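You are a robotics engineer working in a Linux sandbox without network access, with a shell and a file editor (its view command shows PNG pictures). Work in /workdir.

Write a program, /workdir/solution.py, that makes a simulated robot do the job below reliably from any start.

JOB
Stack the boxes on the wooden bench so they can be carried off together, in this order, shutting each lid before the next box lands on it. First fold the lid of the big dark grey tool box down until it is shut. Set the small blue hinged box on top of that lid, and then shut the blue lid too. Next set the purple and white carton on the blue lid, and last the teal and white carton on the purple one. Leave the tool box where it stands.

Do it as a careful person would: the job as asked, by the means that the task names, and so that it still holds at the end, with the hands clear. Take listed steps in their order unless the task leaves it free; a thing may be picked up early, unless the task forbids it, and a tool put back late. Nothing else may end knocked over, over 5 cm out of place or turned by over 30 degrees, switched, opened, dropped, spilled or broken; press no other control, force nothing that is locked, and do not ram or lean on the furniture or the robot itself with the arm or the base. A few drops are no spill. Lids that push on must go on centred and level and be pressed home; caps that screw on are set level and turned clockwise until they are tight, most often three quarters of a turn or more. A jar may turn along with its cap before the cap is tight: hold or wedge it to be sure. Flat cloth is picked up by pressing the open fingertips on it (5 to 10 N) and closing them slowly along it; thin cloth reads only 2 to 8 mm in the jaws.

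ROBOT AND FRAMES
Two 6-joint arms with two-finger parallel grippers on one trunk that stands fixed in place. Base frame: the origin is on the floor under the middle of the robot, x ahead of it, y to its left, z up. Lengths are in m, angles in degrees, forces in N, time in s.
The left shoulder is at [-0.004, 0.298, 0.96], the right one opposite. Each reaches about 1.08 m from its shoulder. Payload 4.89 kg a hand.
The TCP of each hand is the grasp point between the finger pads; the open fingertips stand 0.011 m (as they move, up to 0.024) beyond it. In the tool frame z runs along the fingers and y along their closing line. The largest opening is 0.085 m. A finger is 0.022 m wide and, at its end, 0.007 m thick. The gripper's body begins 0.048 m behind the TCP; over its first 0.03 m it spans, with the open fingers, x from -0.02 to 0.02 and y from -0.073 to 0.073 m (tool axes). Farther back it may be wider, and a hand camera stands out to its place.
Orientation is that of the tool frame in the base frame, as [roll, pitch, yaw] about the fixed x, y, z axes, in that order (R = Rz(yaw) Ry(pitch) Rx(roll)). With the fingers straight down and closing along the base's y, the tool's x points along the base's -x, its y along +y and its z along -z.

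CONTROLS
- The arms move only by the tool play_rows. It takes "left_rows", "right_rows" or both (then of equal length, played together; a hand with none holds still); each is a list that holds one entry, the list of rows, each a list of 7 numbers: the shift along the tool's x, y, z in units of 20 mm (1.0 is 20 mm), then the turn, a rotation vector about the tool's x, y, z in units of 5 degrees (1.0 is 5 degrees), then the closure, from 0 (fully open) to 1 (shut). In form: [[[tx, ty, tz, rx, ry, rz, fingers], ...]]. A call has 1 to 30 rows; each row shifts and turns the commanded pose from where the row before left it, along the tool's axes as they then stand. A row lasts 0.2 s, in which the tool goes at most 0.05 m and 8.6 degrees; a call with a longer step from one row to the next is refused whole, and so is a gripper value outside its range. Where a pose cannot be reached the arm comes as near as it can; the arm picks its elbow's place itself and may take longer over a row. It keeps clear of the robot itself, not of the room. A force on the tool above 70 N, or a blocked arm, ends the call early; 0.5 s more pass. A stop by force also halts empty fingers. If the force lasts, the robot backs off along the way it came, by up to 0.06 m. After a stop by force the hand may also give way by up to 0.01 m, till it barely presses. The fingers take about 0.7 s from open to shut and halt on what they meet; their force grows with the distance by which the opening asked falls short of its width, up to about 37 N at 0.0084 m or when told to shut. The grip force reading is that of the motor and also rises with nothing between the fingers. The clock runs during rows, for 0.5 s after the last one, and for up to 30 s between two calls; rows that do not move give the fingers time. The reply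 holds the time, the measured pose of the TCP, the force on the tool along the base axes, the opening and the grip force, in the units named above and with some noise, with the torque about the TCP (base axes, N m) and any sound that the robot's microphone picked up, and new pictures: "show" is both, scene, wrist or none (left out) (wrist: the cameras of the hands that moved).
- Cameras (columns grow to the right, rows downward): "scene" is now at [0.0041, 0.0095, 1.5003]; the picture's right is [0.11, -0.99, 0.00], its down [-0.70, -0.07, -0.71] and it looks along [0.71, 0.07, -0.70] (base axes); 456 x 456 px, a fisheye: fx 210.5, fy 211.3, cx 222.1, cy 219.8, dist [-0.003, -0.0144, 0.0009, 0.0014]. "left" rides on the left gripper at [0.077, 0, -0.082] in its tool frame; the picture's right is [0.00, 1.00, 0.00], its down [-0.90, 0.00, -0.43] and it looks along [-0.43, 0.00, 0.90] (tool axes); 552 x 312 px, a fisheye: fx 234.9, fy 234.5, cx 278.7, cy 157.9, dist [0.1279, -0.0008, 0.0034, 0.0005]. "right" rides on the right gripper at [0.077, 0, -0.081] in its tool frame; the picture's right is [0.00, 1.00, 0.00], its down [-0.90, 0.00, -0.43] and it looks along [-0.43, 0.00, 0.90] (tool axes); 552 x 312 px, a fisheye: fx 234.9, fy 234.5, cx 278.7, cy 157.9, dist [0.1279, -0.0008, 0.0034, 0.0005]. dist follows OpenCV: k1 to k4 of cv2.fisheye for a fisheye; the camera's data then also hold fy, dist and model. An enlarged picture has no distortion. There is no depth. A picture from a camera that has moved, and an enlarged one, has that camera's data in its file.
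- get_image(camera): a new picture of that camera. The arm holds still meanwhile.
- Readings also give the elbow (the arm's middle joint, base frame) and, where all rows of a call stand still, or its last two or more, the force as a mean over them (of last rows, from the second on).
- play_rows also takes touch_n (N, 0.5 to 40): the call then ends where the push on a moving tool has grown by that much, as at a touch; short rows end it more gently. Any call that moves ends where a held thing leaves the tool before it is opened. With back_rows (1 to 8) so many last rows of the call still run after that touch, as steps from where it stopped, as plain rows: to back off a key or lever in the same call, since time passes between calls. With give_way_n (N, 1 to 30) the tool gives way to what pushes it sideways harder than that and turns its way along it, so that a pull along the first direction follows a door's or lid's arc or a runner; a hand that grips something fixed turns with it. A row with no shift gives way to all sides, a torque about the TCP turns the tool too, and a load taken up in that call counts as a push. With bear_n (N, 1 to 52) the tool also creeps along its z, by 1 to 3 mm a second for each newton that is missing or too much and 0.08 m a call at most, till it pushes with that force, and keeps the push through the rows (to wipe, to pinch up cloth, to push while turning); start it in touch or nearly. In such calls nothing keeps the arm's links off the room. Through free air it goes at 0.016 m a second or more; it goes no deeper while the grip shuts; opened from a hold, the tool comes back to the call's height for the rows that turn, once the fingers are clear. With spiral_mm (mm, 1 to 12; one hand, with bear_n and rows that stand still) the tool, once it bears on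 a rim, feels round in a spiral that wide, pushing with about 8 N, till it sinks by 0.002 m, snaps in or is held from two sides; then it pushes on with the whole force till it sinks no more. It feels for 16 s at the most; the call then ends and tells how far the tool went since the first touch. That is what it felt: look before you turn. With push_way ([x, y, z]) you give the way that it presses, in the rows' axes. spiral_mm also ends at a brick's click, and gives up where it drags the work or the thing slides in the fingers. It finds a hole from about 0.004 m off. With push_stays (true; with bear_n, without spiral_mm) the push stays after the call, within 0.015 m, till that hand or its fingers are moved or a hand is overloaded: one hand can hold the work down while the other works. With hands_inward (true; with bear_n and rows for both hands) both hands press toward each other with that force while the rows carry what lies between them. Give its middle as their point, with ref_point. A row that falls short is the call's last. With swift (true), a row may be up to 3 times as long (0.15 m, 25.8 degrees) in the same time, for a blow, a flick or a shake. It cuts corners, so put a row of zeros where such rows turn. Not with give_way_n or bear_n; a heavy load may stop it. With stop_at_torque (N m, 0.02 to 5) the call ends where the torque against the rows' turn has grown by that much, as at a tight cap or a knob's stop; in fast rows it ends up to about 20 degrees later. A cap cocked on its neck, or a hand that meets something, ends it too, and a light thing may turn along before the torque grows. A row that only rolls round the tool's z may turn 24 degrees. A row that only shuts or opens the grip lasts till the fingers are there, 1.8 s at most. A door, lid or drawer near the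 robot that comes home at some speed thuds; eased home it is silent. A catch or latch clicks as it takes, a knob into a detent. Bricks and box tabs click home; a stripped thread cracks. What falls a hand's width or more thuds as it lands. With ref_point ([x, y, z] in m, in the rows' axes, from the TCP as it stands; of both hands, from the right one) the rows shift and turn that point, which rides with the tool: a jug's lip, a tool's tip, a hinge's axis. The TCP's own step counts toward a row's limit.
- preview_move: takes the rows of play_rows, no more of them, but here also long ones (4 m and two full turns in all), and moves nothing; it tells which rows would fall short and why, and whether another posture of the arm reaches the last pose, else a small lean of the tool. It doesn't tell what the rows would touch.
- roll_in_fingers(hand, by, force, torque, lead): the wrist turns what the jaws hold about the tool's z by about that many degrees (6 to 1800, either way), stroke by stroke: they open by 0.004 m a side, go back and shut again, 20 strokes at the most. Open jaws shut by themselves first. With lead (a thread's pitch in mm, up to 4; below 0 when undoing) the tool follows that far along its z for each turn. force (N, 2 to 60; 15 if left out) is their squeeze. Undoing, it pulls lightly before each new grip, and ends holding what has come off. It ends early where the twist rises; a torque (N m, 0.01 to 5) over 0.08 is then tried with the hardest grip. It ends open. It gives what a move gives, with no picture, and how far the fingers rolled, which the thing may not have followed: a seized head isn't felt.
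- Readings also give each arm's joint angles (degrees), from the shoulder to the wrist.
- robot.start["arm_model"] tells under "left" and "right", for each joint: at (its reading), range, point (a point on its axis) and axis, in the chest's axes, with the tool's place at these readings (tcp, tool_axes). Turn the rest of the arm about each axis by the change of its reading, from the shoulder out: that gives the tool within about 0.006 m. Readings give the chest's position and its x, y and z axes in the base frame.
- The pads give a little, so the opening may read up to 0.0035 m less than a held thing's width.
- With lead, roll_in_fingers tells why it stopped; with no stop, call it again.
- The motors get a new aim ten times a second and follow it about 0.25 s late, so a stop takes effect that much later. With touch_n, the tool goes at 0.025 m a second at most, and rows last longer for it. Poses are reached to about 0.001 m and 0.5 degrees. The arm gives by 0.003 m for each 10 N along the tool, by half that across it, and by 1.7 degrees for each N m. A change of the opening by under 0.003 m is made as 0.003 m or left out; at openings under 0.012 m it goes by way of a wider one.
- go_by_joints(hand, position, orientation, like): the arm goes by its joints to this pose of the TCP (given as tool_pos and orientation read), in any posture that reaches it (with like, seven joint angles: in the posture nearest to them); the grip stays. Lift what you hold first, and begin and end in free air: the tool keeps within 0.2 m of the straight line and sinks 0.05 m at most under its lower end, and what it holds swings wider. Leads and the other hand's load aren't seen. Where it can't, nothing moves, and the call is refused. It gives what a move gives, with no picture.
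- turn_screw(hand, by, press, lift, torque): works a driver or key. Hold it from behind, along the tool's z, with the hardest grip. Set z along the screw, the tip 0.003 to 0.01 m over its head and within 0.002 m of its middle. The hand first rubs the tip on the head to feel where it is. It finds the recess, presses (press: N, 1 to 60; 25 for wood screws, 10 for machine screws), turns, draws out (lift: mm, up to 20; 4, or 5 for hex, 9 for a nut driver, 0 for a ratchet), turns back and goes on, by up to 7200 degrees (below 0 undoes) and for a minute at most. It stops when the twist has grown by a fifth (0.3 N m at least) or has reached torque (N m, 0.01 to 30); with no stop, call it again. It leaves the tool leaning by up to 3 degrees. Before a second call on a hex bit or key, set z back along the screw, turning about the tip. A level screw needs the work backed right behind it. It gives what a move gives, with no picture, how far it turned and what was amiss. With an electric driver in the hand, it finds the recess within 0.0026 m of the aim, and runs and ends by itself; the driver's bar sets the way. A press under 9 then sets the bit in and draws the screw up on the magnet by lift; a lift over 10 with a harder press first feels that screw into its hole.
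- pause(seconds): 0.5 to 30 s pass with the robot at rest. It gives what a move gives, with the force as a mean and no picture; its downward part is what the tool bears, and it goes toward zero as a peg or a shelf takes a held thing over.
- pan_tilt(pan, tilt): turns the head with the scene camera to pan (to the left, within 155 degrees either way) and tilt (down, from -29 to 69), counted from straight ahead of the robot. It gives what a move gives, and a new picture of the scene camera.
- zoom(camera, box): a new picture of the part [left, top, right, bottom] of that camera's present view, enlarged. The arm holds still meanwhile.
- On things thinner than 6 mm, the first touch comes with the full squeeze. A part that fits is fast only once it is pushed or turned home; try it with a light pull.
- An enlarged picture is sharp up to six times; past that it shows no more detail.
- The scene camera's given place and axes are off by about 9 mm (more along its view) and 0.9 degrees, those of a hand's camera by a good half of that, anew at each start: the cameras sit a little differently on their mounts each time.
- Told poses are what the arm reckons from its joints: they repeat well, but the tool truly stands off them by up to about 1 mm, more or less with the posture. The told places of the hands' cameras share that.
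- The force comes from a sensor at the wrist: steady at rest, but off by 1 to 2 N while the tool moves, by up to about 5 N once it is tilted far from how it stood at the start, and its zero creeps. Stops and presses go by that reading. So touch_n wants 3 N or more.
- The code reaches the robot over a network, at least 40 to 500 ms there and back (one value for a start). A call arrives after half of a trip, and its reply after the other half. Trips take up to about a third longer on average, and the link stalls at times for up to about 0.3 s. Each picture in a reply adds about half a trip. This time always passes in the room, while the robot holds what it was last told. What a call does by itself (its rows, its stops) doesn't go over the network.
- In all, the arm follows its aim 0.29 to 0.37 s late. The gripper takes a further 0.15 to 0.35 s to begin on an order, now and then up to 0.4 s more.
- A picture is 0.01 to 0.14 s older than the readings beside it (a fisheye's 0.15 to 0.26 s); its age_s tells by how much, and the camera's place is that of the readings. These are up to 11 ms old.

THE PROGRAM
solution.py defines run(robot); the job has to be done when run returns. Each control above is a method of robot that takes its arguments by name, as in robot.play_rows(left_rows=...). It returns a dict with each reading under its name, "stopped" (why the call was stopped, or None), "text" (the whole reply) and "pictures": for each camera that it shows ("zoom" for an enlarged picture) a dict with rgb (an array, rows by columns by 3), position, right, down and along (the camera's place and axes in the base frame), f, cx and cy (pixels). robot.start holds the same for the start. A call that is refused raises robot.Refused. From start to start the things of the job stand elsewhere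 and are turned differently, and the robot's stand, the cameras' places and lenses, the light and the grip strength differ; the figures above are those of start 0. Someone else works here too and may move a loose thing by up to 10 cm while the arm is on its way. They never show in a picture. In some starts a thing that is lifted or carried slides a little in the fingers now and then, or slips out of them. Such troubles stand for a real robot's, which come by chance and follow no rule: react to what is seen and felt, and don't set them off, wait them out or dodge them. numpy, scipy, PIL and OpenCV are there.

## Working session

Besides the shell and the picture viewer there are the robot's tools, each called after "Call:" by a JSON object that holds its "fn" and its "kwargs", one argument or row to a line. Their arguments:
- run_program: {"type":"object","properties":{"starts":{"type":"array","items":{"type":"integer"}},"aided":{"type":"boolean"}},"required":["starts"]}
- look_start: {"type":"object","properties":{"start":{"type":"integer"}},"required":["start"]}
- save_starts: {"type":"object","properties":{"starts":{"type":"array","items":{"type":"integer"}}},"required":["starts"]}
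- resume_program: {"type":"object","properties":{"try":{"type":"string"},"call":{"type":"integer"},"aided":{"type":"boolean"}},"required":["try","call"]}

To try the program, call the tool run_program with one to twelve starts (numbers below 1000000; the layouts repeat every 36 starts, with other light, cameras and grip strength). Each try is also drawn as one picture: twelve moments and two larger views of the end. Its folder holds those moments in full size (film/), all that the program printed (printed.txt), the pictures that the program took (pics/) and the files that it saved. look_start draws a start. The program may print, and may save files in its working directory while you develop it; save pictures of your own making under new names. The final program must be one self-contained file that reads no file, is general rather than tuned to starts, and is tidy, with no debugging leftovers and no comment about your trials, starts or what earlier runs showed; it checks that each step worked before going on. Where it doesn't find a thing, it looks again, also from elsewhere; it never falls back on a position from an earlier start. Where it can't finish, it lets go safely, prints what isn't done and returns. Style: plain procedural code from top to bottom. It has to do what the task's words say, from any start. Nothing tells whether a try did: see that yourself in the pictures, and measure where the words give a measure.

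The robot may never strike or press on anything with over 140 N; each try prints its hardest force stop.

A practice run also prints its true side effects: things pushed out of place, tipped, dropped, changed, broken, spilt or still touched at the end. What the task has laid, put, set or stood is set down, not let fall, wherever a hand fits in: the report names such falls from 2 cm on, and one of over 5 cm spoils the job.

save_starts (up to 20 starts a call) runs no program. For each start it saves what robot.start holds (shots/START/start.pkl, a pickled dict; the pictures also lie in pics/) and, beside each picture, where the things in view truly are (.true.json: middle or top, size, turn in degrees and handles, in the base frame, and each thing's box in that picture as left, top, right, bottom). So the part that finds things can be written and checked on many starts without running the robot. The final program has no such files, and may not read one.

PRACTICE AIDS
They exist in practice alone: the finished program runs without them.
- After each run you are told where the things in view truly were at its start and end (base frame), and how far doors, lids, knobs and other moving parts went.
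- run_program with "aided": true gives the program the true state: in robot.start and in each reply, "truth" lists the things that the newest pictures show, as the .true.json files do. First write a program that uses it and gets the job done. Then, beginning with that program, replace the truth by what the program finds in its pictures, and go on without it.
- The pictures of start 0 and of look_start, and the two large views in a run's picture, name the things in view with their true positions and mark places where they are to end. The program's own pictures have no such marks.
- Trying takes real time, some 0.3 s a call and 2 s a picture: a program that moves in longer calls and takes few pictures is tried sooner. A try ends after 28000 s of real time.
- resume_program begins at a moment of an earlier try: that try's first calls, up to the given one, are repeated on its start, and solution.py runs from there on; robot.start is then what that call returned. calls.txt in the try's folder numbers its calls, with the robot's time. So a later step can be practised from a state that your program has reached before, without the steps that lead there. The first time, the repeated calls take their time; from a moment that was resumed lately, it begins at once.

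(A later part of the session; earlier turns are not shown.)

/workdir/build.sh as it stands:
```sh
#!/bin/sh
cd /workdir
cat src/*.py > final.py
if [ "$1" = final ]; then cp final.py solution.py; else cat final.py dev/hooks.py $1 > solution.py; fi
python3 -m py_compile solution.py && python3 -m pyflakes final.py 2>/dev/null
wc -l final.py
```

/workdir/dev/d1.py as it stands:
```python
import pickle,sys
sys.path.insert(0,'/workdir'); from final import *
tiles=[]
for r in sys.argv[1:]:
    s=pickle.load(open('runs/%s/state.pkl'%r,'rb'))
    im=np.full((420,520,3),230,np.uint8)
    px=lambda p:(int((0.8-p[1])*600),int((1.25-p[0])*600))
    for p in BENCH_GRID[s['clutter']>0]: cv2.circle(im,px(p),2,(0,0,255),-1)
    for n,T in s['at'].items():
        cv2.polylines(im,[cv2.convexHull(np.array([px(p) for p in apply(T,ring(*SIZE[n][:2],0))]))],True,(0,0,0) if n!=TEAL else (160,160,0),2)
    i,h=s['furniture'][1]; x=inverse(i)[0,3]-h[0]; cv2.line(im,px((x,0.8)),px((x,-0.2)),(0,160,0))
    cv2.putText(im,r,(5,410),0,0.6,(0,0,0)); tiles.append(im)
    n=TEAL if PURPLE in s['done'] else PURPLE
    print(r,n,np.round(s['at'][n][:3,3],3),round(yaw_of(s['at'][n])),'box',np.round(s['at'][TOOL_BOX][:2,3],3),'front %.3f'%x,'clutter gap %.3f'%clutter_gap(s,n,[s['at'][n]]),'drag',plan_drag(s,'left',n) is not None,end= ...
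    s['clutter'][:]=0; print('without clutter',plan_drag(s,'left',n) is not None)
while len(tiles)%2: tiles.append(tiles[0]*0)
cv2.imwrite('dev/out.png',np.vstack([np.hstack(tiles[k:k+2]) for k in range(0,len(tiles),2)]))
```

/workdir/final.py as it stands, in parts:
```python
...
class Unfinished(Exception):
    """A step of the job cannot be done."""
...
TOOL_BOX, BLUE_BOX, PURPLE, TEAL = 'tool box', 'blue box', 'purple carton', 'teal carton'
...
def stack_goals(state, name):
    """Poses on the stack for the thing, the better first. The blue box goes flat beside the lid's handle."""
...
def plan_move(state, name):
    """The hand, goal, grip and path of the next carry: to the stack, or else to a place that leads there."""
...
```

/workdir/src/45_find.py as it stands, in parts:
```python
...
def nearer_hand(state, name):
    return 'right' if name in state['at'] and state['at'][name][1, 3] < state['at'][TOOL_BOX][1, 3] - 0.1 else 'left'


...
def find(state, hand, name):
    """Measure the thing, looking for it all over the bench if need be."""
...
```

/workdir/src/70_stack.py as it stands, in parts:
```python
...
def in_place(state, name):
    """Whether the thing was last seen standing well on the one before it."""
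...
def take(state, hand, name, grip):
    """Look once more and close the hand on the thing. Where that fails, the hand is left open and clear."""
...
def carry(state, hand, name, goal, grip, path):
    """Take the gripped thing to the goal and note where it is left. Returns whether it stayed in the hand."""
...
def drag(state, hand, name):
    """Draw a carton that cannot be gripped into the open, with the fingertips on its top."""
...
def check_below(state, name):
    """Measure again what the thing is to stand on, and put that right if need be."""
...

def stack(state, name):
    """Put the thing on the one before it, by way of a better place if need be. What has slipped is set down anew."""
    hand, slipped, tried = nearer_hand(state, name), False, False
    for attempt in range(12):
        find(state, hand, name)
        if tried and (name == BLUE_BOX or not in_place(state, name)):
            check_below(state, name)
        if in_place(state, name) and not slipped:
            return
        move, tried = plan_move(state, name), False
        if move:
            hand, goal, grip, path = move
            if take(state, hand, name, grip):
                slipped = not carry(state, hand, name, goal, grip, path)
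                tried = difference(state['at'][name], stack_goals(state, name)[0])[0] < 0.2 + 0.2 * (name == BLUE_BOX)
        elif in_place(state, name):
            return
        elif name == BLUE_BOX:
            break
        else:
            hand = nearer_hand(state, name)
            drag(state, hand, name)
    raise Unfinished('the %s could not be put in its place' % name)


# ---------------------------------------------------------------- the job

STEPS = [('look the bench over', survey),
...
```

```bash
cd /workdir && python3 - <<'E'
p='src/70_stack.py'; s=open(p).read()
old=s[s.index("def stack(state"):s.index("# ---------------------------------------------------------------- the job")]
new='''def stack(state, name):
    """Put the thing on the one before it, by way of a better place if need be. What has slipped is set down anew."""
    hand, slipped, aimed_at_stack = nearer_hand(state, name), False, False
    level = stack_goals(state, name)[0][2, 3]
    for attempt in range(12):
        find(state, hand, name)
        if aimed_at_stack and (name == BLUE_BOX or state['at'][name][2, 3] < level - 0.01):
            check_below(state, name)
        if in_place(state, name) and not slipped:
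            return
        move, aimed_at_stack = plan_move(state, name), False
        if move:
            hand, goal, grip, path = move
            if take(state, hand, name, grip):
                slipped = not carry(state, hand, name, goal, grip, path)
                aimed_at_stack = goal[2, 3] > level - 0.01
        elif in_place(state, name):
            return
        elif name == BLUE_BOX:
            break
        else:
            hand = nearer_hand(state, name)
            drag(state, hand, name)
    raise Unfinished('the %s could not be put in its place' % name)


'''
s=s.replace(old,new); open(p,'w').write(s)
E
./build.sh; sed -i "s/PURPLE in s\['done'\]/s['at'][PURPLE][2,3]>1/" dev/d1.py
```

```text
1293 final.py
```

Call:
{"fn": "run_program", "kwargs": {
  "starts": [9,10,11,12,14,15,17,18,19,21],
  "aided": true
}}

```text
start 9: the program ran to its end; ended at 453 s after 211 calls; force stops 0; side effects: none; picture: runs/033_start9/film.png
truly, at the start (base frame, m): second tool box lid middle [0.942, 0.05, 1.117], turned to 105.0 degrees (shut 0.0, open 105.0); lunch box middle [0.827, -0.493, 0.921], turned -6.0 degrees; lunch box lid middle [0.839, -0.382, 1.01], turned to 105.0 degrees (shut 0.0, open 105.0); staple carton middle [0.821, 0.327, 0.922], turned 88.0 degrees; anchor carton middle [0.968, 0.232, 0.922], turned -51.0 degrees
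truly, at the end (base frame, m): second tool box lid middle [0.765, 0.051, 1.067], turned to -0.0 degrees (shut 0.0, open 105.0); lunch box middle [0.76, -0.1, 1.101], turned -2.0 degrees; lunch box lid middle [0.76, -0.103, 1.146], turned to -0.0 degrees (shut 0.0, open 105.0); staple carton middle [0.764, -0.09, 1.176], turned 163.0 degrees; anchor carton middle [0.76, -0.091, 1.221], turned -17.0 degrees
truly, parts that move: second tool box lid turns from 0 (shut) to 105 (open) degrees: 105 at the start, -0 to 105 on the way, -0 at the end; lunch box lid turns from 0 (shut) to 105 (open) degrees: 105 at the start, -0 to 105 on the way, -0 at the end; key blank drawer slides from 0 (shut) to 160 (open) mm: -0 at the start, -0 to -0 on the way, -0 at the end; cord cleat drawer slides from 0 (shut) to 160 (open) mm: 0 at the start, 0 to 0 on the way, 0 at the end; mending plate drawer slides from 0 (shut) to 160 (open) mm: -0 at the start, -0 to -0 on the way, -0 at the end; top fitting chest drawer slides from 0 (shut) to 215 (open) mm: 0 at the start, 0 to 0 on the way, 0 at the end; second fitting chest drawer slides from 0 (shut) to 215 (open) mm: 0 at the start, 0 to 0 on the way, 0 at the end; third fitting chest drawer slides from 0 (shut) to 215 (open) mm: 0 at the start, 0 to 0 on the way, 0 at the end
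The boxes are shut and stacked.

start 10: the program ran to its end; ended at 584 s after 267 calls; force stops 0; side effects: none; picture: runs/033_start10/film.png
truly, at the start (base frame, m): second tool box lid middle [0.945, 0.052, 1.117], turned to 105.0 degrees (shut 0.0, open 105.0); lunch box middle [0.744, -0.507, 0.921], turned 60.0 degrees; lunch box lid middle [0.647, -0.451, 1.01], turned to 105.0 degrees (shut 0.0, open 105.0); staple carton middle [0.659, 0.337, 0.922], turned 44.0 degrees; anchor carton middle [0.847, 0.326, 0.922], turned 180.0 degrees
truly, at the end (base frame, m): second tool box lid middle [0.768, 0.053, 1.067], turned to -0.0 degrees (shut 0.0, open 105.0); lunch box middle [0.776, -0.101, 1.101], turned 0.0 degrees; lunch box lid middle [0.776, -0.104, 1.147], turned to -0.0 degrees (shut 0.0, open 105.0); staple carton middle [0.778, -0.091, 1.176], turned -15.0 degrees; anchor carton middle [0.778, -0.09, 1.221], turned 165.0 degrees
truly, parts that move: second tool box lid turns from 0 (shut) to 105 (open) degrees: 105 at the start, -0 to 105 on the way, -0 at the end; lunch box lid turns from 0 (shut) to 105 (open) degrees: 105 at the start, -0 to 105 on the way, -0 at the end; key blank drawer slides from 0 (shut) to 160 (open) mm: -0 at the start, -0 to -0 on the way, -0 at the end; cord cleat drawer slides from 0 (shut) to 160 (open) mm: 0 at the start, 0 to 0 on the way, 0 at the end; mending plate drawer slides from 0 (shut) to 160 (open) mm: -0 at the start, -0 to -0 on the way, -0 at the end; closet rod socket drawer slides from 0 (shut) to 160 (open) mm: -0 at the start, -0 to -0 on the way, -0 at the end; stair button drawer slides from 0 (shut) to 160 (open) mm: 0 at the start, 0 to 0 on the way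, 0 at the end; hinge pin drawer slides from 0 (shut) to 160 (open) mm: 0 at the start, 0 to 0 on the way, 0 at the end
The boxes are shut and stacked.

start 11: the program ran to its end; ended at 368 s after 166 calls; force stops 0; side effects: none; picture: runs/033_start11/film.png
truly, at the start (base frame, m): second tool box lid middle [0.983, 0.05, 1.117], turned to 105.0 degrees (shut 0.0, open 105.0); lunch box middle [0.744, -0.464, 0.921], turned 176.0 degrees; lunch box lid middle [0.736, -0.576, 1.01], turned to 105.0 degrees (shut 0.0, open 105.0); staple carton middle [0.712, 0.436, 0.922], turned 122.0 degrees; anchor carton middle [0.916, 0.325, 0.922], turned -132.0 degrees
truly, at the end (base frame, m): second tool box lid middle [0.807, 0.05, 1.067], turned to -0.0 degrees (shut 0.0, open 105.0); lunch box middle [0.802, -0.106, 1.101], turned -2.0 degrees; lunch box lid middle [0.802, -0.108, 1.146], turned to -0.0 degrees (shut 0.0, open 105.0); staple carton middle [0.807, -0.093, 1.176], turned 164.0 degrees; anchor carton middle [0.806, -0.094, 1.221], turned 163.0 degrees
truly, parts that move: second tool box lid turns from 0 (shut) to 105 (open) degrees: 105 at the start, -0 to 105 on the way, -0 at the end; lunch box lid turns from 0 (shut) to 105 (open) degrees: 105 at the start, -0 to 105 on the way, -0 at the end; key blank drawer slides from 0 (shut) to 160 (open) mm: -0 at the start, -0 to -0 on the way, -0 at the end; cord cleat drawer slides from 0 (shut) to 160 (open) mm: 0 at the start, 0 to 0 on the way, 0 at the end; mending plate drawer slides from 0 (shut) to 160 (open) mm: -0 at the start, -0 to -0 on the way, -0 at the end; closet rod socket drawer slides from 0 (shut) to 160 (open) mm: -0 at the start, -0 to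 -0 on the way, -0 at the end; stair button drawer slides from 0 (shut) to 160 (open) mm: 0 at the start, 0 to 0 on the way, 0 at the end; hinge pin drawer slides from 0 (shut) to 160 (open) mm: 0 at the start, 0 to 0 on the way, 0 at the end
The boxes are shut and stacked.

start 12: the program ran to its end; ended at 539 s after 233 calls; force stops 0; side effects: none; picture: runs/033_start12/film.png
truly, at the start (base frame, m): second tool box lid middle [0.957, 0.0, 1.117], turned to 105.0 degrees (shut 0.0, open 105.0); lunch box middle [0.692, -0.549, 0.921], turned -130.0 degrees; lunch box lid middle [0.777, -0.621, 1.01], turned to 105.0 degrees (shut 0.0, open 105.0); staple carton middle [0.863, 0.363, 0.922], turned -150.0 degrees; anchor carton middle [0.7, 0.471, 0.922], turned 95.0 degrees
truly, at the end (base frame, m): second tool box lid middle [0.781, 0.0, 1.067], turned to -0.0 degrees (shut 0.0, open 105.0); lunch box middle [0.778, -0.159, 1.101], turned -2.0 degrees; lunch box lid middle [0.778, -0.162, 1.146], turned to -0.0 degrees (shut 0.0, open 105.0); staple carton middle [0.786, -0.148, 1.176], turned 163.0 degrees; anchor carton middle [0.785, -0.151, 1.221], turned -17.0 degrees
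truly, parts that move: second tool box lid turns from 0 (shut) to 105 (open) degrees: 105 at the start, -0 to 105 on the way, -0 at the end; lunch box lid turns from 0 (shut) to 105 (open) degrees: 105 at the start, -0 to 105 on the way, -0 at the end; key blank drawer slides from 0 (shut) to 160 (open) mm: 0 at the start, 0 to 0 on the way, 0 at the end; cord cleat drawer slides from 0 (shut) to 160 (open) mm: 0 at the start, 0 to 0 on the way, 0 at the end; mending plate drawer slides from 0 (shut) to 160 (open) mm: -0 at the start, -0 to -0 on the way, -0 at the end; closet rod socket drawer slides from 0 (shut) to 160 (open) mm: -0 at the start, -0 to -0 on the way, -0 at the end; stair button drawer slides from 0 (shut) to 160 (open) mm: 0 at the start, 0 to 0 on the way, 0 at the end; hinge pin drawer slides from 0 (shut) to 160 (open) mm: 0 at the start, 0 to 0 on the way, 0 at the end
The boxes are shut and stacked.

start 14: the program ran to its end; ended at 478 s after 198 calls; force stops 0; side effects: none; picture: runs/033_start14/film.png
truly, at the start (base frame, m): second tool box lid middle [0.932, 0.05, 1.117], turned to 105.0 degrees (shut 0.0, open 105.0); lunch box middle [0.702, -0.54, 0.921], turned 68.0 degrees; lunch box lid middle [0.599, -0.498, 1.01], turned to 105.0 degrees (shut 0.0, open 105.0); staple carton middle [0.705, 0.385, 0.922], turned 92.0 degrees; anchor carton middle [0.65, 0.553, 0.922], turned -124.0 degrees
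truly, at the end (base frame, m): second tool box lid middle [0.755, 0.05, 1.067], turned to -0.0 degrees (shut 0.0, open 105.0); lunch box middle [0.775, -0.1, 1.101], turned 4.0 degrees; lunch box lid middle [0.776, -0.103, 1.147], turned to -0.0 degrees (shut 0.0, open 105.0); staple carton middle [0.778, -0.088, 1.176], turned 169.0 degrees; anchor carton middle [0.779, -0.089, 1.221], turned 169.0 degrees
truly, parts that move: second tool box lid turns from 0 (shut) to 105 (open) degrees: 105 at the start, -0 to 105 on the way, -0 at the end; lunch box lid turns from 0 (shut) to 105 (open) degrees: 105 at the start, -0 to 105 on the way, -0 at the end; key blank drawer slides from 0 (shut) to 160 (open) mm: -0 at the start, -0 to -0 on the way, -0 at the end; cord cleat drawer slides from 0 (shut) to 160 (open) mm: 0 at the start, 0 to 0 on the way, 0 at the end; mending plate drawer slides from 0 (shut) to 160 (open) mm: -0 at the start, -0 to -0 on the way, -0 at the end; closet rod socket drawer slides from 0 (shut) to 160 (open) mm: -0 at the start, -0 to -0 on the way, -0 at the end; stair button drawer slides from 0 (shut) to 160 (open) mm: 0 at the start, 0 to 0 on the way, 0 at the end; hinge pin drawer slides from 0 (shut) to 160 (open) mm: 0 at the start, 0 to 0 on the way, 0 at the end
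The boxes are shut and stacked.

start 15: the program ran to its end; ended at 416 s after 183 calls; force stops 0; side effects: none; picture: runs/033_start15/film.png
truly, at the start (base frame, m): second tool box lid middle [0.945, 0.083, 1.117], turned to 105.0 degrees (shut 0.0, open 105.0); lunch box middle [0.735, -0.339, 0.921], turned -58.0 degrees; lunch box lid middle [0.83, -0.279, 1.01], turned to 105.0 degrees (shut 0.0, open 105.0); staple carton middle [0.663, 0.442, 0.922], turned 76.0 degrees; anchor carton middle [0.761, 0.409, 0.922], turned 115.0 degrees
truly, at the end (base frame, m): second tool box lid middle [0.769, 0.083, 1.067], turned to -0.0 degrees (shut 0.0, open 105.0); lunch box middle [0.783, -0.071, 1.101], turned 4.0 degrees; lunch box lid middle [0.783, -0.074, 1.147], turned to -0.0 degrees (shut 0.0, open 105.0); staple carton middle [0.783, -0.061, 1.176], turned -11.0 degrees; anchor carton middle [0.784, -0.06, 1.221], turned -11.0 degrees
truly, parts that move: second tool box lid turns from 0 (shut) to 105 (open) degrees: 105 at the start, -0 to 105 on the way, -0 at the end; lunch box lid turns from 0 (shut) to 105 (open) degrees: 105 at the start, -0 to 105 on the way, -0 at the end; key blank drawer slides from 0 (shut) to 160 (open) mm: -0 at the start, -0 to -0 on the way, -0 at the end; cord cleat drawer slides from 0 (shut) to 160 (open) mm: 0 at the start, 0 to 0 on the way, 0 at the end; mending plate drawer slides from 0 (shut) to 160 (open) mm: -0 at the start, -0 to -0 on the way, -0 at the end; closet rod socket drawer slides from 0 (shut) to 160 (open) mm: -0 at the start, -0 to -0 on the way, -0 at the end; stair button drawer slides from 0 (shut) to 160 (open) mm: 0 at the start, 0 to 0 on the way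, 0 at the end; hinge pin drawer slides from 0 (shut) to 160 (open) mm: 0 at the start, 0 to 0 on the way, 0 at the end
The boxes are shut and stacked.

start 17: the program ran to its end; ended at 617 s after 249 calls; force stops 0; side effects: none; picture: runs/033_start17/film.png
truly, at the start (base frame, m): second tool box lid middle [0.895, 0.092, 1.117], turned to 105.0 degrees (shut 0.0, open 105.0); lunch box middle [0.673, -0.421, 0.921], turned 38.0 degrees; lunch box lid middle [0.605, -0.333, 1.01], turned to 105.0 degrees (shut 0.0, open 105.0); staple carton middle [0.632, 0.597, 0.922], turned 138.0 degrees; anchor carton middle [0.914, 0.436, 0.922], turned -133.0 degrees
truly, at the end (base frame, m): second tool box lid middle [0.719, 0.092, 1.067], turned to -0.0 degrees (shut 0.0, open 105.0); lunch box middle [0.748, -0.055, 1.101], turned 8.0 degrees; lunch box lid middle [0.749, -0.057, 1.147], turned to -0.0 degrees (shut 0.0, open 105.0); staple carton middle [0.754, -0.044, 1.176], turned 174.0 degrees; anchor carton middle [0.757, -0.044, 1.221], turned 174.0 degrees
truly, parts that move: second tool box lid turns from 0 (shut) to 105 (open) degrees: 105 at the start, -0 to 105 on the way, -0 at the end; lunch box lid turns from 0 (shut) to 105 (open) degrees: 105 at the start, -0 to 105 on the way, -0 at the end; key blank drawer slides from 0 (shut) to 160 (open) mm: -0 at the start, -0 to -0 on the way, -0 at the end; cord cleat drawer slides from 0 (shut) to 160 (open) mm: 0 at the start, 0 to 0 on the way, 0 at the end; mending plate drawer slides from 0 (shut) to 160 (open) mm: 0 at the start, 0 to 0 on the way, 0 at the end; closet rod socket drawer slides from 0 (shut) to 160 (open) mm: -0 at the start, -0 to -0 on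 the way, -0 at the end; stair button drawer slides from 0 (shut) to 160 (open) mm: 0 at the start, 0 to 0 on the way, 0 at the end; hinge pin drawer slides from 0 (shut) to 160 (open) mm: 0 at the start, 0 to 0 on the way, 0 at the end
The boxes are shut and stacked.

start 18: the program ran to its end; ended at 350 s after 147 calls; force stops 0; side effects: none; picture: runs/033_start18/film.png
truly, at the start (base frame, m): second tool box lid middle [0.895, 0.05, 1.117], turned to 105.0 degrees (shut 0.0, open 105.0); lunch box middle [0.732, -0.356, 0.921], turned -53.0 degrees; lunch box lid middle [0.821, -0.289, 1.01], turned to 105.0 degrees (shut 0.0, open 105.0); staple carton middle [0.673, 0.403, 0.922], turned -172.0 degrees; anchor carton middle [0.822, 0.336, 0.922], turned -19.0 degrees
truly, at the end (base frame, m): second tool box lid middle [0.718, 0.05, 1.067], turned to -0.0 degrees (shut 0.0, open 105.0); lunch box middle [0.712, -0.106, 1.101], turned -2.0 degrees; lunch box lid middle [0.712, -0.109, 1.147], turned to -0.0 degrees (shut 0.0, open 105.0); staple carton middle [0.712, -0.098, 1.176], turned 163.0 degrees; anchor carton middle [0.71, -0.099, 1.221], turned -17.0 degrees
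truly, parts that move: second tool box lid turns from 0 (shut) to 105 (open) degrees: 105 at the start, -0 to 105 on the way, -0 at the end; lunch box lid turns from 0 (shut) to 105 (open) degrees: 105 at the start, -0 to 105 on the way, -0 at the end; key blank drawer slides from 0 (shut) to 160 (open) mm: -0 at the start, -0 to -0 on the way, -0 at the end; cord cleat drawer slides from 0 (shut) to 160 (open) mm: 0 at the start, 0 to 0 on the way, 0 at the end; mending plate drawer slides from 0 (shut) to 160 (open) mm: -0 at the start, -0 to -0 on the way, -0 at the end; top fitting chest drawer slides from 0 (shut) to 215 (open) mm: 0 at the start, 0 to 0 on the way, 0 at the end; second fitting chest drawer slides from 0 (shut) to 215 (open) mm: 0 at the start, 0 to 0 on the way, 0 at the end; third fitting chest drawer slides from 0 (shut) to 215 (open) mm: 0 at the start, 0 to 0 on the way, 0 at the end
The boxes are shut and stacked.

start 19: the program ran to its end; ended at 457 s after 169 calls; force stops 0; side effects: none; picture: runs/033_start19/film.png
truly, at the start (base frame, m): second tool box lid middle [0.895, 0.105, 1.117], turned to 105.0 degrees (shut 0.0, open 105.0); lunch box middle [0.738, -0.326, 0.921], turned -5.0 degrees; lunch box lid middle [0.747, -0.215, 1.01], turned to 105.0 degrees (shut 0.0, open 105.0); staple carton middle [0.613, 0.396, 0.922], turned 38.0 degrees; anchor carton middle [0.83, 0.454, 0.922], turned 76.0 degrees
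truly, at the end (base frame, m): second tool box lid middle [0.718, 0.105, 1.067], turned to -0.0 degrees (shut 0.0, open 105.0); lunch box middle [0.714, -0.049, 1.101], turned -3.0 degrees; lunch box lid middle [0.713, -0.051, 1.146], turned to -0.0 degrees (shut 0.0, open 105.0); staple carton middle [0.713, -0.041, 1.176], turned 162.0 degrees; anchor carton middle [0.71, -0.041, 1.221], turned 162.0 degrees
truly, parts that move: second tool box lid turns from 0 (shut) to 105 (open) degrees: 105 at the start, -0 to 105 on the way, -0 at the end; lunch box lid turns from 0 (shut) to 105 (open) degrees: 105 at the start, -0 to 105 on the way, -0 at the end; key blank drawer slides from 0 (shut) to 160 (open) mm: -0 at the start, -0 to -0 on the way, -0 at the end; cord cleat drawer slides from 0 (shut) to 160 (open) mm: 0 at the start, 0 to 0 on the way, 0 at the end; mending plate drawer slides from 0 (shut) to 160 (open) mm: -0 at the start, -0 to -0 on the way, -0 at the end; closet rod socket drawer slides from 0 (shut) to 160 (open) mm: 0 at the start, 0 to 0 on the way, 0 at the end; stair button drawer slides from 0 (shut) to 160 (open) mm: 0 at the start, 0 to 0 on the way, 0 at the end; hinge pin drawer slides from 0 (shut) to 160 (open) mm: 0 at the start, 0 to 0 on the way, 0 at the end
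The boxes are shut and stacked.

start 21: the program ran to its end; ended at 359 s after 166 calls; force stops 0; side effects: none; picture: runs/033_start21/film.png
truly, at the start (base frame, m): second tool box lid middle [0.945, 0.036, 1.117], turned to 105.0 degrees (shut 0.0, open 105.0); lunch box middle [0.797, -0.452, 0.921], turned -73.0 degrees; lunch box lid middle [0.904, -0.42, 1.01], turned to 105.0 degrees (shut 0.0, open 105.0); staple carton middle [0.71, 0.421, 0.922], turned -127.0 degrees; anchor carton middle [0.992, 0.383, 0.922], turned 107.0 degrees
truly, at the end (base frame, m): second tool box lid middle [0.769, 0.036, 1.067], turned to -0.0 degrees (shut 0.0, open 105.0); lunch box middle [0.764, -0.116, 1.101], turned -1.0 degrees; lunch box lid middle [0.764, -0.119, 1.146], turned to -0.0 degrees (shut 0.0, open 105.0); staple carton middle [0.767, -0.11, 1.176], turned -16.0 degrees; anchor carton middle [0.765, -0.108, 1.221], turned 164.0 degrees
truly, parts that move: second tool box lid turns from 0 (shut) to 105 (open) degrees: 105 at the start, -0 to 105 on the way, -0 at the end; lunch box lid turns from 0 (shut) to 105 (open) degrees: 105 at the start, -0 to 105 on the way, -0 at the end; key blank drawer slides from 0 (shut) to 160 (open) mm: -0 at the start, -0 to -0 on the way, -0 at the end; cord cleat drawer slides from 0 (shut) to 160 (open) mm: 0 at the start, 0 to 0 on the way, 0 at the end; mending plate drawer slides from 0 (shut) to 160 (open) mm: -0 at the start, -0 to -0 on the way, -0 at the end; closet rod socket drawer slides from 0 (shut) to 160 (open) mm: -0 at the start, -0 to -0 on the way, -0 at the end; stair button drawer slides from 0 (shut) to 160 (open) mm: 0 at the start, 0 to 0 on the way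, 0 at the end; hinge pin drawer slides from 0 (shut) to 160 (open) mm: 0 at the start, 0 to 0 on the way, 0 at the end
The boxes are shut and stacked.
```

```bash
cd /workdir && python3 dev/sm.py 033
```

```text
033_start10 b:R25 b:R0 b:R0 SLIP5 b:R0 p:L30 SLIP9 p:L30 noplan drag(-0.2 0.4 0.5 yaw -0.4) t:L35 SLIP6 t:L35
033_start11 b:R0 p:L35 t:L0L t:R25
033_start12 b:R0 p:L35 SLIP10 thud p:L0b p:L35 t:L0L SLIP15 thud t:L0L SLIP11 thud t:L0L t:R15
033_start14 b:R5 b:R0 p:L30 NOTAKE p:L30 t:L35
033_start15 b:R0 b:R0 p:L30 t:L30 NOTAKE t:L30
033_start17 b:R0 b:R0 b:R0 b:R0 p:L20 t:L0b t:L25
033_start18 b:R0 p:L20 t:L25
033_start19 b:R0 p:L15 SLIP6 p:L15 t:L20 NOTAKE t:L20
033_start21 b:R0 p:L30 NOTAKE p:L30 noplan drag(-3.3 -0.6 0.5 yaw -1.1) t:L35
033_start9 b:R0 SLIP8 b:R0 SLIP5 b:R0 p:L25 !inspect left teal Fals t:L15b NOTAKE t:L30
```

```bash
cd /workdir && ls && wc -l src/*.py && cat src/70_stack.py src/60_lids.py
```

```text
__pycache__
build.sh
dev
final.py
pics
runs
shots
solution.py
src
start0
   96 src/10_head.py
   88 src/15_things.py
  118 src/20_arm.py
  106 src/30_move.py
  226 src/40_see.py
  136 src/45_find.py
  187 src/50_plan.py
  147 src/60_lids.py
  189 src/70_stack.py
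 1293 total


# ---------------------------------------------------------------- stacking

def in_place(state, name):
    """Whether the thing was last seen standing well on the one before it."""
    below = ORDER[ORDER.index(name) - 1]
    T = inverse(state['at'][below] @ pose(UP * top_of(below))) @ state['at'][name]
    x, y, z = T[:3, 3]
    if name == BLUE_BOX:
        return abs(z) < 0.01 and abs(x) < 0.02 and -0.169 < y < -0.149 and abs(wrap(yaw_of(T) - 90)) < 8
    return abs(z) < 0.01 and (np.hypot(x, y) < 0.012 if name == TEAL else -0.008 < x < 0.035 and abs(y) < 0.04)


def holding(state, hand, name):
    width = opening(state, hand)
    if name == BLUE_BOX:
        return 0.0008 < width < 0.012
    return abs(width - HELD_WIDTH[name]) < 0.003 and state['reply'][hand + '_grasp_force'] > 3


def let_go(state, hand, name):
    rest(state, hand, LOOSE_WIDTH[name], 4)
    slide(state, hand, backed(state['aim'][hand], APPROACH), step=0.01)


def take(state, hand, name, grip):
    """Look once more and close the hand on the thing. Where that fails, the hand is left open and clear."""
    T = state['at'][name]
    use(state, hand)
    travel(state, hand, backed(T @ grip, APPROACH), LOOSE_WIDTH[name])
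    view = look(state, hand, apply(T, np.vstack(solids(name, LID_OPEN)) * [1.4, 1.4, 1]))
    values, quality, _ = fit_thing(state, view, name, coloured(view, name), lambda v: standing(*v, T[2, 3]),
                                   [[*T[:2, 3], yaw_of(T)]], [0.006, 0.006, 4])
    now = standing(*values, T[2, 3])
    distance, angle = difference(T, now)
    if quality < 0.7 or distance > 0.012 or angle > 8:
        return False
    if name != BLUE_BOX and joints_for(hand, now @ grip) is not None:
        T = state['at'][name] = now
    slide(state, hand, backed(T @ grip, APPROACH - 0.01))
    slide(state, hand, T @ grip, step=0.005, touch_n=5)
    if difference(state['aim'][hand], T @ grip)[0] < 0.01:
        rest(state, hand, 0 if name == BLUE_BOX else HELD_WIDTH[name] - 0.004, 5)
        if holding(state, hand, name):
            return True
    let_go(state, hand, name)
    return False


def grip_seen(state, hand, name, grip):
    """The grip as the hand's camera shows it, in case the thing has slid in the fingers."""
    view = look(state, hand, apply(state['aim'][hand] @ inverse(grip), np.vstack(solids(name, LID_OPEN)) * 1.2))
    tool = measured(state, hand)

    def in_hand(x, z, swing, sag=0.0):
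        return pose([x, 0, z], turn('y', swing) @ turn('x', sag)) @ inverse(grip)

    count = 4 if name == BLUE_BOX else 3
    values, quality, _ = fit_thing(state, view, name, coloured(view, name), lambda v: tool @ in_hand(*v),
                                   [[0, 0, swing, 0][:count] for swing in (0, -12, 12)], [0.005, 0.005, 5, 4][:count])
    return inverse(in_hand(*values[:3])) if quality > 0.75 else grip


def set_down(state, hand, name, goal, grip):
    """Lower the held thing at the goal until it bears on what is under it."""
    seen = grip_seen(state, hand, name, grip)
    tool = goal @ seen
    if joints_for(hand, shifted(tool, UP * 0.02), 8.0) is None:
        tool = pose(tool[:3, 3], (goal @ grip)[:3, :3])
    if not slide(state, hand, shifted(tool, UP * (LIFT[name] - 0.02)), step=0.005):
        slide(state, hand, shifted(tool, UP * -0.05), step=0.002, touch_n=4)


def carry(state, hand, name, goal, grip, path):
    """Take the gripped thing to the goal and note where it is left. Returns whether it stayed in the hand."""
    if slide(state, hand, *[T @ grip for T in path], step=0.026) and holding(state, hand, name):
        reached = np.argmin([difference(T @ grip, state['aim'][hand])[0] for T in path])
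        slide(state, hand, *[T @ grip for T in path[reached::-1]])
        goal = state['at'][name]
    if holding(state, hand, name):
        set_down(state, hand, name, goal, grip)
    kept, left = holding(state, hand, name), state['aim'][hand] @ inverse(grip)
    state['at'][name] = standing(*left[:2, 3], yaw_of(left), max(levels(state, name, left[:3, 3])))
    let_go(state, hand, name)
    return kept


def drag(state, hand, name):
    """Draw a carton that cannot be gripped into the open, with the fingertips on its top."""
    plan = plan_drag(state, hand, name)
    if plan is None:
        raise Unfinished('the %s can neither be gripped nor drawn out' % name)
    tools, goal = plan
    use(state, hand)
    travel(state, hand, shifted(tools[0], UP * 0.03), 0)
    if slide(state, hand, shifted(tools[0], UP * -0.008), step=0.003, touch_n=3):
        offset = state['aim'][hand][:3, 3] - tools[0][:3, 3]
        play(state, hand, [shifted(tool, offset) for tool in tools], bear_n=5, push_way=(-tools[0][2, :3]).tolist())
        state['at'][name] = goal
    state['aim'][hand] = measured(state, hand)
    slide(state, hand, shifted(state['aim'][hand], UP * 0.03))


def check_below(state, name):
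    """Measure again what the thing is to stand on, and put that right if need be."""
    if name == BLUE_BOX:
        find_handle(state, 'left')
    elif name == PURPLE:
        find(state, 'right', BLUE_BOX)
    else:
        stack(state, PURPLE)


def stack(state, name):
    """Put the thing on the one before it, by way of a better place if need be. What has slipped is set down anew."""
    hand, slipped, aimed_at_stack = nearer_hand(state, name), False, False
    level = stack_goals(state, name)[0][2, 3]
    for attempt in range(12):
        find(state, hand, name)
        if aimed_at_stack and (name == BLUE_BOX or state['at'][name][2, 3] < level - 0.01):
            check_below(state, name)
        if in_place(state, name) and not slipped:
            return
        move, aimed_at_stack = plan_move(state, name), False
        if move:
            hand, goal, grip, path = move
            if take(state, hand, name, grip):
                slipped = not carry(state, hand, name, goal, grip, path)
                aimed_at_stack = goal[2, 3] > level - 0.01
        elif in_place(state, name):
            return
        elif name == BLUE_BOX:
            break
        else:
            hand = nearer_hand(state, name)
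            drag(state, hand, name)
    raise Unfinished('the %s could not be put in its place' % name)


# ---------------------------------------------------------------- the job

STEPS = [('look the bench over', survey),
         ('shut the tool box', shut_tool_box),
         ('set the blue box on the tool box', stack, BLUE_BOX),
         ('shut the blue box', shut_blue_box),
         ('set the purple carton on the blue box', stack, PURPLE),
         ('set the teal carton on the purple one', stack, TEAL)]


def first_state(robot):
    pictures = robot.start['pictures']
    state = {'robot': robot, 'reply': robot.start, 'heard': '', 'at': {},
             'lid': {TOOL_BOX: LID_OPEN, BLUE_BOX: LID_OPEN}, 'clutter': np.zeros(len(BENCH_GRID), np.uint8),
             'furniture': [BENCH, block(np.eye(4), [0.92, -0.9, 0], [1.6, 1.5, 1.27])],
             'lens': dict(pictures), 'correction': {camera: np.eye(4) for camera in pictures}}
    state['aim'] = {hand: measured(state, hand) for hand in SIDE}
    state['width'] = {hand: OPEN for hand in SIDE}
    state['seat'] = {hand: inverse(state['aim'][hand]) @ camera_pose(pictures[hand]) for hand in SIDE}
    return state


def withdraw(state):
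    """Set down whatever is still held, and take the hands clear."""
    for hand in SIDE:
        try:
            for name in (BLUE_BOX, PURPLE):
                if holding(state, hand, name):
                    slide(state, hand, shifted(state['aim'][hand], UP * -0.35), step=0.005, touch_n=4)
                    let_go(state, hand, name)
            park(state, hand)
        except (Unfinished, state['robot'].Refused) as why:
            print('The %s hand stays where it is: %s.' % (hand, why))


def run(robot):
    state = first_state(robot)
    steps, failures = list(STEPS), 0
    while steps and failures < 2:
        words, step, *things = steps[0]
        try:
            step(state, *things)
            steps, failures = steps[1:], 0
        except (Unfinished, robot.Refused) as why:
            print('Could not %s: %s.' % (words, why))
            failures += 1
            withdraw(state)
    withdraw(state)
    print('Not done: %s.' % '; '.join(step[0] for step in steps) if steps else 'The boxes are shut and stacked.')


# ---------------------------------------------------------------- the lids

def press_lid(state, hand, name, x, y):
    """Press the lid home at x, y of the box's frame. Returns whether it then lies at its shut height."""
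    T = state['at'][name]
    own = blocks_of(name, T)
    shut = next(fingertip_poses(hand, apply(T, [x, y, top_of(name)]), obstacles(state, [name]) + own[2:], own[:2]), None)
    if shut is None:
        raise Unfinished('the lid of the %s is out of reach' % name)
    travel(state, hand, shifted(shut, UP * 0.03), 0)
    for push in (5, 12, 24, 40):
        slide(state, hand, shifted(shut, UP * -0.02), step=0.003, touch_n=push)
        slide(state, hand, shifted(shut, UP * 0.014))
        if 'click' in state['heard']:
            break
    touched = slide(state, hand, shifted(shut, UP * -0.008), step=0.002, touch_n=3)
    height = measured(state, hand)[2, 3] - shut[2, 3]
    slide(state, hand, shifted(shut, UP * 0.03))
    return bool(touched) and abs(height) < (0.006 if 'click' in state['heard'] else 0.0025)


def rim_pose(T, angle, lean, width=None, out=0.0):
    """The left hand on the front wall of the tool box's lid, with the wall's edge on its lower finger."""
    edge = apply(T @ lid_frame(TOOL_BOX, angle), [-0.204 - out, 0.062, 0])
    R = T[:3, :3] @ pointing(0, lean, -90)
    if width is None:
        askew = np.radians(180 - lean - angle)
        width = 0.004 / np.cos(askew) + 0.011 * max(0.0, np.tan(askew))
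    return pose(edge + np.sign(R[2, 1]) * R[:, 1] * width / 2 + R[:, 2] * (0.014 - tip_ahead(width)), R)


def fold_tool_lid(state):
    """Pinch the lid's front wall and draw it past its balance, then let it down on the lower finger."""
    hand, T = 'left', state['at'][TOOL_BOX]
    stations = np.array([(LID_OPEN, 78), (96, 82), (87, 87), (78, 88), (70, 85), (63, 80), (58, 73)])
    start = rim_pose(T, *stations[0])
    travel(state, hand, backed(start, 0.08), 0.04)
    stopped = slide(state, hand, start, step=0.005, touch_n=5)
    rest(state, hand)
    free = force(state, hand)
    if not stopped:
        rest(state, hand, 0, 5)
    if stopped or not 0.0015 < opening(state, hand) < 0.012:
        rest(state, hand, 0.04)
        slide(state, hand, backed(start, 0.08))
        return False

    # A light push toward the hinge keeps the box from being lifted or dragged.
    out = 0.0
    for before, after in zip([stations[0], *stations], stations):
        rest(state, hand, rows=2)
        outward = -(T @ lid_frame(TOOL_BOX, before[0]))[:3, 0]
        out += np.clip(((force(state, hand) - free) @ outward - 4) * 0.00025, -0.003, 0.003)
        play(state, hand, [rim_pose(T, *(before + (after - before) * k / 4), out=out) for k in range(1, 5)])
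    play(state, hand, [state['aim'][hand]] * 10, np.linspace(0.03, OPEN, 10))
    rest(state, hand, rows=1)
    way = [rim_pose(T, angle, lean, OPEN, out) for angle, lean, out in
           ((41, 64, 0), (30, 55, 0.004), (20, 52, 0.006), (12, 50, 0.006), (6, 50, 0.006))]
    slide(state, hand, *way, step=0.008)
    slide(state, hand, backed(way[-1], 0.03), step=0.002)
    slide(state, hand, backed(shifted(way[-1], T[:3, 0] * -0.03), 0.06))
    return True


def find_handle(state, hand):
    """Measure the shut tool box by the dark handle on its lid. Returns whether that is seen."""
    T, top = state['at'][TOOL_BOX], top_of(TOOL_BOX)
    bar = np.vstack([ring(0.0095, 0.084, top, 0.004), ring(0.0095, 0.076, top + HANDLE[2], 0.004)])
    use(state, hand)
    for tool in itertools.islice(viewpoints(state, hand, apply(T, ring(0.03, 0.09, top + 0.025)), 0.24,
                                            obstacles(state, [TOOL_BOX])), 3):
        travel(state, hand, tool)
        view = look(state, hand, apply(T, ring(0.06, 0.125, top)))
        value = view['hsv'][..., 2].copy()
        pixel = np.linalg.norm(view['eye'][:3, 3] - apply(T, [0, 0, top])) / view['f']
        hidden = covered(state, view, {BLUE_BOX} & set(state['at']))
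        mask = (value < 0.72 * morph(value, cv2.MORPH_CLOSE, 0.045 / pixel)) & ~hidden
        mask = morph(mask & (paint(view, [apply(T, ring(0.06, 0.125, top))]) > 0), cv2.MORPH_OPEN, 0.003 / pixel) > 0
        starts = [[T[0, 3] + dx, T[1, 3], yaw_of(T)] for dx in np.arange(-0.04, 0.041, 0.01)]
        values, quality, seen = fit(view, mask, hidden, [bar], lambda v: standing(*v), starts, [0.005, 0.008, 3])
        if quality > 0.6 and seen > 0.75:
            state['at'][TOOL_BOX] = standing(*values)
            return True
    return False


def shut_tool_box(state):
    hand = 'left'
    use(state, hand)
    state['heard'] = ''
    for attempt in range(3):
        if state['lid'][TOOL_BOX] and fold_tool_lid(state):
            state['furniture'].append(blocks_of(TOOL_BOX, state['at'][TOOL_BOX], LID_OPEN)[1])
            state['lid'][TOOL_BOX] = 0.0
            folded = find_handle(state, hand)
            state['furniture'].pop()
            state['lid'][TOOL_BOX] = 0.0 if folded else LID_OPEN
        if state['lid'][TOOL_BOX]:
            if not inspect(state, hand, TOOL_BOX):
                break
        elif press_lid(state, hand, TOOL_BOX, -0.08, 0.03) and find_handle(state, hand):
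            return
    raise Unfinished('the lid of the tool box does not shut')


def fold_blue_lid(state):
    """Take the side of the lid loosely between the fingers and roll it down about its hinge."""
    hand, T, width = 'right', state['at'][BLUE_BOX], LID_DEPTH[BLUE_BOX] + 0.018
    near = -np.sign(T[0, 1])
    blocks = obstacles(state, [BLUE_BOX]) + blocks_of(BLUE_BOX, T)[:1]
    for camera in (1, -1):
        axes = np.column_stack([[camera, 0, 0], [0, 0, camera * near], [0, -near, 0]])
        hold = backed(pose([-0.108, near * (SIZE[BLUE_BOX][1] - 0.018), LID_DEPTH[BLUE_BOX] / 2], axes), tip_ahead(width))
        arc = [T @ lid_frame(BLUE_BOX, angle) @ hold for angle in np.linspace(LID_OPEN, 14, 23)]
        if clearance(hand, [backed(arc[0], 0.06), *arc, backed(arc[-1], 0.06)], width, blocks) > 0:
            travel(state, hand, backed(arc[0], 0.06), width)
            if not slide(state, hand, arc[0], step=0.005, touch_n=4):
                play(state, hand, arc)
            slide(state, hand, backed(state['aim'][hand], 0.025), step=0.002)
            slide(state, hand, backed(state['aim'][hand], 0.045))
            return
    raise Unfinished('the lid of the blue box is out of reach')


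def shut_blue_box(state):
    hand = 'right'
    use(state, hand)
    state['heard'] = ''
    for attempt in range(3):
        if state['lid'][BLUE_BOX]:
            fold_blue_lid(state)
            state['furniture'].append(blocks_of(BLUE_BOX, state['at'][BLUE_BOX], LID_OPEN)[1])
            state['lid'][BLUE_BOX] = 0.0
            folded = inspect(state, hand, BLUE_BOX)
            state['furniture'].pop()
            state['lid'][BLUE_BOX] = 0.0 if folded else LID_OPEN
        if state['lid'][BLUE_BOX]:
            if not inspect(state, hand, BLUE_BOX):
                break
            continue
        # Press where the tool box's lid still bears the blue box.
        middle = apply(inverse(state['at'][TOOL_BOX]), state['at'][BLUE_BOX][:3, 3])
        if press_lid(state, hand, BLUE_BOX, abs(middle[1]) - 0.182, 0) and inspect(state, hand, BLUE_BOX):
            return
    raise Unfinished('the lid of the blue box does not shut')
```

```bash
cd /workdir && cat dev/tr.sh && dev/tr.sh 033_start17 | head -150
```

```text
#!/bin/sh
# short trace: dev/tr.sh 015_start3
grep -v -e '   search' -e '   w ' -e ' fit ' -e calibrate -e 'inspect .* True' -e 'heard: click' /workdir/runs/$1*/trace.txt | grep -v ' survey' | grep -v ' end ' | sed 's/ carton//g; s/; the commanded pose.*//' | cut -c1-${2:-170}
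 38    82 fold tool True (0.724 0.090 0.900 -0) err 5.4 -1.6 -0.5 yaw -0.3 tilt 0/0 [2.3, 105.0]
 41    88 handle True (0.726 0.089 0.900 -1) err 6.8 -2.8 -0.5 yaw -1.0 tilt 0/0
 46   100 press tool box True [-0.0, 105.0]
 49   104 handle True (0.721 0.090 0.900 -1) err 0.9 -2.1 -0.5 yaw -1.1 tilt 0/0
 54   118 plan blue box right goal (0.718 -0.068 1.079 89) grip (0.03 0.10) lean 0 0.1s
 60   131 take blue box True w 0.006 32.8 Fz 3.4 (0.673 -0.423 0.906 128) err 3.0 0.1 4.1 yaw -0.3 tilt 2/1
 64   142 in hand w 0.0027 30.3 Fz -3.1 nominal  err 4.2 -0.7 14.3 yaw 0.3 tilt 0/9 | seen  err 4.2 0.7 20.3 yaw 0.3 tilt 2/9
 68   152 carried blue box True (0.715 -0.069 1.079 89) err 3.2 -3.0 -0.5 yaw 0.4 tilt 0/0
 84   187 handle True (0.727 0.094 0.900 7) err 6.5 1.8 0.5 yaw 6.5 tilt 0/0
 84   187 plan blue box right goal (0.745 -0.063 1.079 97) grip (0.03 0.10) lean 0 0.1s
 91   207 take blue box True w 0.006 33.0 Fz 3.4 (0.716 -0.067 1.086 90) err 2.9 -1.2 4.7 yaw 0.6 tilt 2/1
 94   211 in hand w 0.0027 30.1 Fz -3.1 nominal  err 3.9 -0.6 14.4 yaw 0.3 tilt 0/9 | seen  err 3.7 1.3 21.0 yaw 0.3 tilt 3/9
 98   222 carried blue box True (0.746 -0.064 1.079 96) err 4.1 -2.4 -0.5 yaw -0.7 tilt 0/0
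111   254 handle True (0.724 0.094 0.900 -1) err 4.0 1.8 0.5 yaw -1.5 tilt 0/0
111   254 plan blue box right goal (0.720 -0.064 1.079 89) grip (0.03 0.10) lean 0 0.1s
118   277 take blue box True w 0.006 32.8 Fz 3.6 (0.744 -0.062 1.086 97) err 2.1 0.1 5.2 yaw 0.6 tilt 2/1
121   280 in hand w 0.0027 30.0 Fz -3.3 nominal  err 3.7 -0.4 13.8 yaw -0.3 tilt 0/9 | seen  err 3.7 0.3 19.0 yaw -0.3 tilt 2/9
125   290 carried blue box True (0.721 -0.064 1.079 89) err 3.5 -3.5 -0.5 yaw -1.3 tilt 0/0
138   322 handle True (0.727 0.094 0.900 7) err 6.7 1.8 0.5 yaw 6.8 tilt 0/0
138   322 plan blue box right goal (0.745 -0.063 1.079 97) grip (0.03 0.10) lean 0 0.1s
145   343 take blue box True w 0.006 33.3 Fz 2.9 (0.719 -0.060 1.086 90) err 2.8 -0.4 5.2 yaw -0.1 tilt 2/1
148   346 in hand w 0.0027 30.1 Fz -3.0 nominal  err 3.6 -0.4 15.5 yaw -0.3 tilt 0/9 | seen  err 3.5 0.7 20.5 yaw -0.3 tilt 2/9
152   357 carried blue box True (0.745 -0.063 1.079 97) err -5.6 -7.7 -0.5 yaw -2.2 tilt 0/0
161   378 handle True (0.729 0.094 0.900 9) err 9.2 2.1 0.5 yaw 8.5 tilt 0/0
167   405 fold blue (0.752 -0.056 1.079 100) err 3.6 -0.7 -0.5 yaw 1.7 tilt 0/0 [-0.0, 2.6]
179   436 press blue box True [-0.0, -0.0]
188   459 plan purple left goal (0.749 -0.046 1.154 173) grip (0.00 0.00) lean 20 0.1s
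194   472 take purple True w 0.0592 12.0 Fz 2.1 (0.634 0.597 0.900 138) err 0.6 -0.1 -0.1 yaw -0.4 tilt 1/0
199   489 in hand w 0.0592 13.2 Fz -0.1 nominal  err 0.6 -1.0 3.8 yaw -0.2 tilt 0/1 | seen  err -0.3 -0.9 -0.4 yaw -0.2 tilt 2/1
203   498 carried purple True (0.755 -0.045 1.154 174) err 0.1 -0.7 0.5 yaw -0.2 tilt 0/0
211   519 plan teal left goal (0.851 0.431 0.900 -140) grip (-0.00 0.00) lean 0 0.2s
217   536 take teal True w 0.0592 12.8 Fz 0.5 (0.914 0.436 0.900 -133) err 0.5 -0.4 -0.2 yaw -0.1 tilt 0/0
220   539 in hand w 0.0592 12.6 Fz -0.9 nominal  err 0.4 -1.2 -0.0 yaw 0.4 tilt 0/0 | seen  err -0.5 -2.0 -1.8 yaw 0.4 tilt 2/0
224   549 carried teal True (0.852 0.433 0.900 -140) err 0.4 -0.3 0.5 yaw 0.1 tilt 0/0
228   558 plan teal left goal (0.755 -0.044 1.199 174) grip (0.00 0.00) lean 25 0.0s
235   576 take teal True w 0.0592 12.6 Fz 2.1 (0.852 0.433 0.901 -140) err 0.1 -0.7 0.9 yaw 0.2 tilt 0/0
239   585 in hand w 0.0592 12.4 Fz 1.0 nominal  err -0.0 -0.5 0.7 yaw 0.2 tilt 0/0 | seen  err -0.8 -0.4 0.7 yaw 0.2 tilt 2/0
243   595 carried teal True (0.757 -0.045 1.199 174) err -0.0 -0.6 0.5 yaw 0.2 tilt 0/0
```

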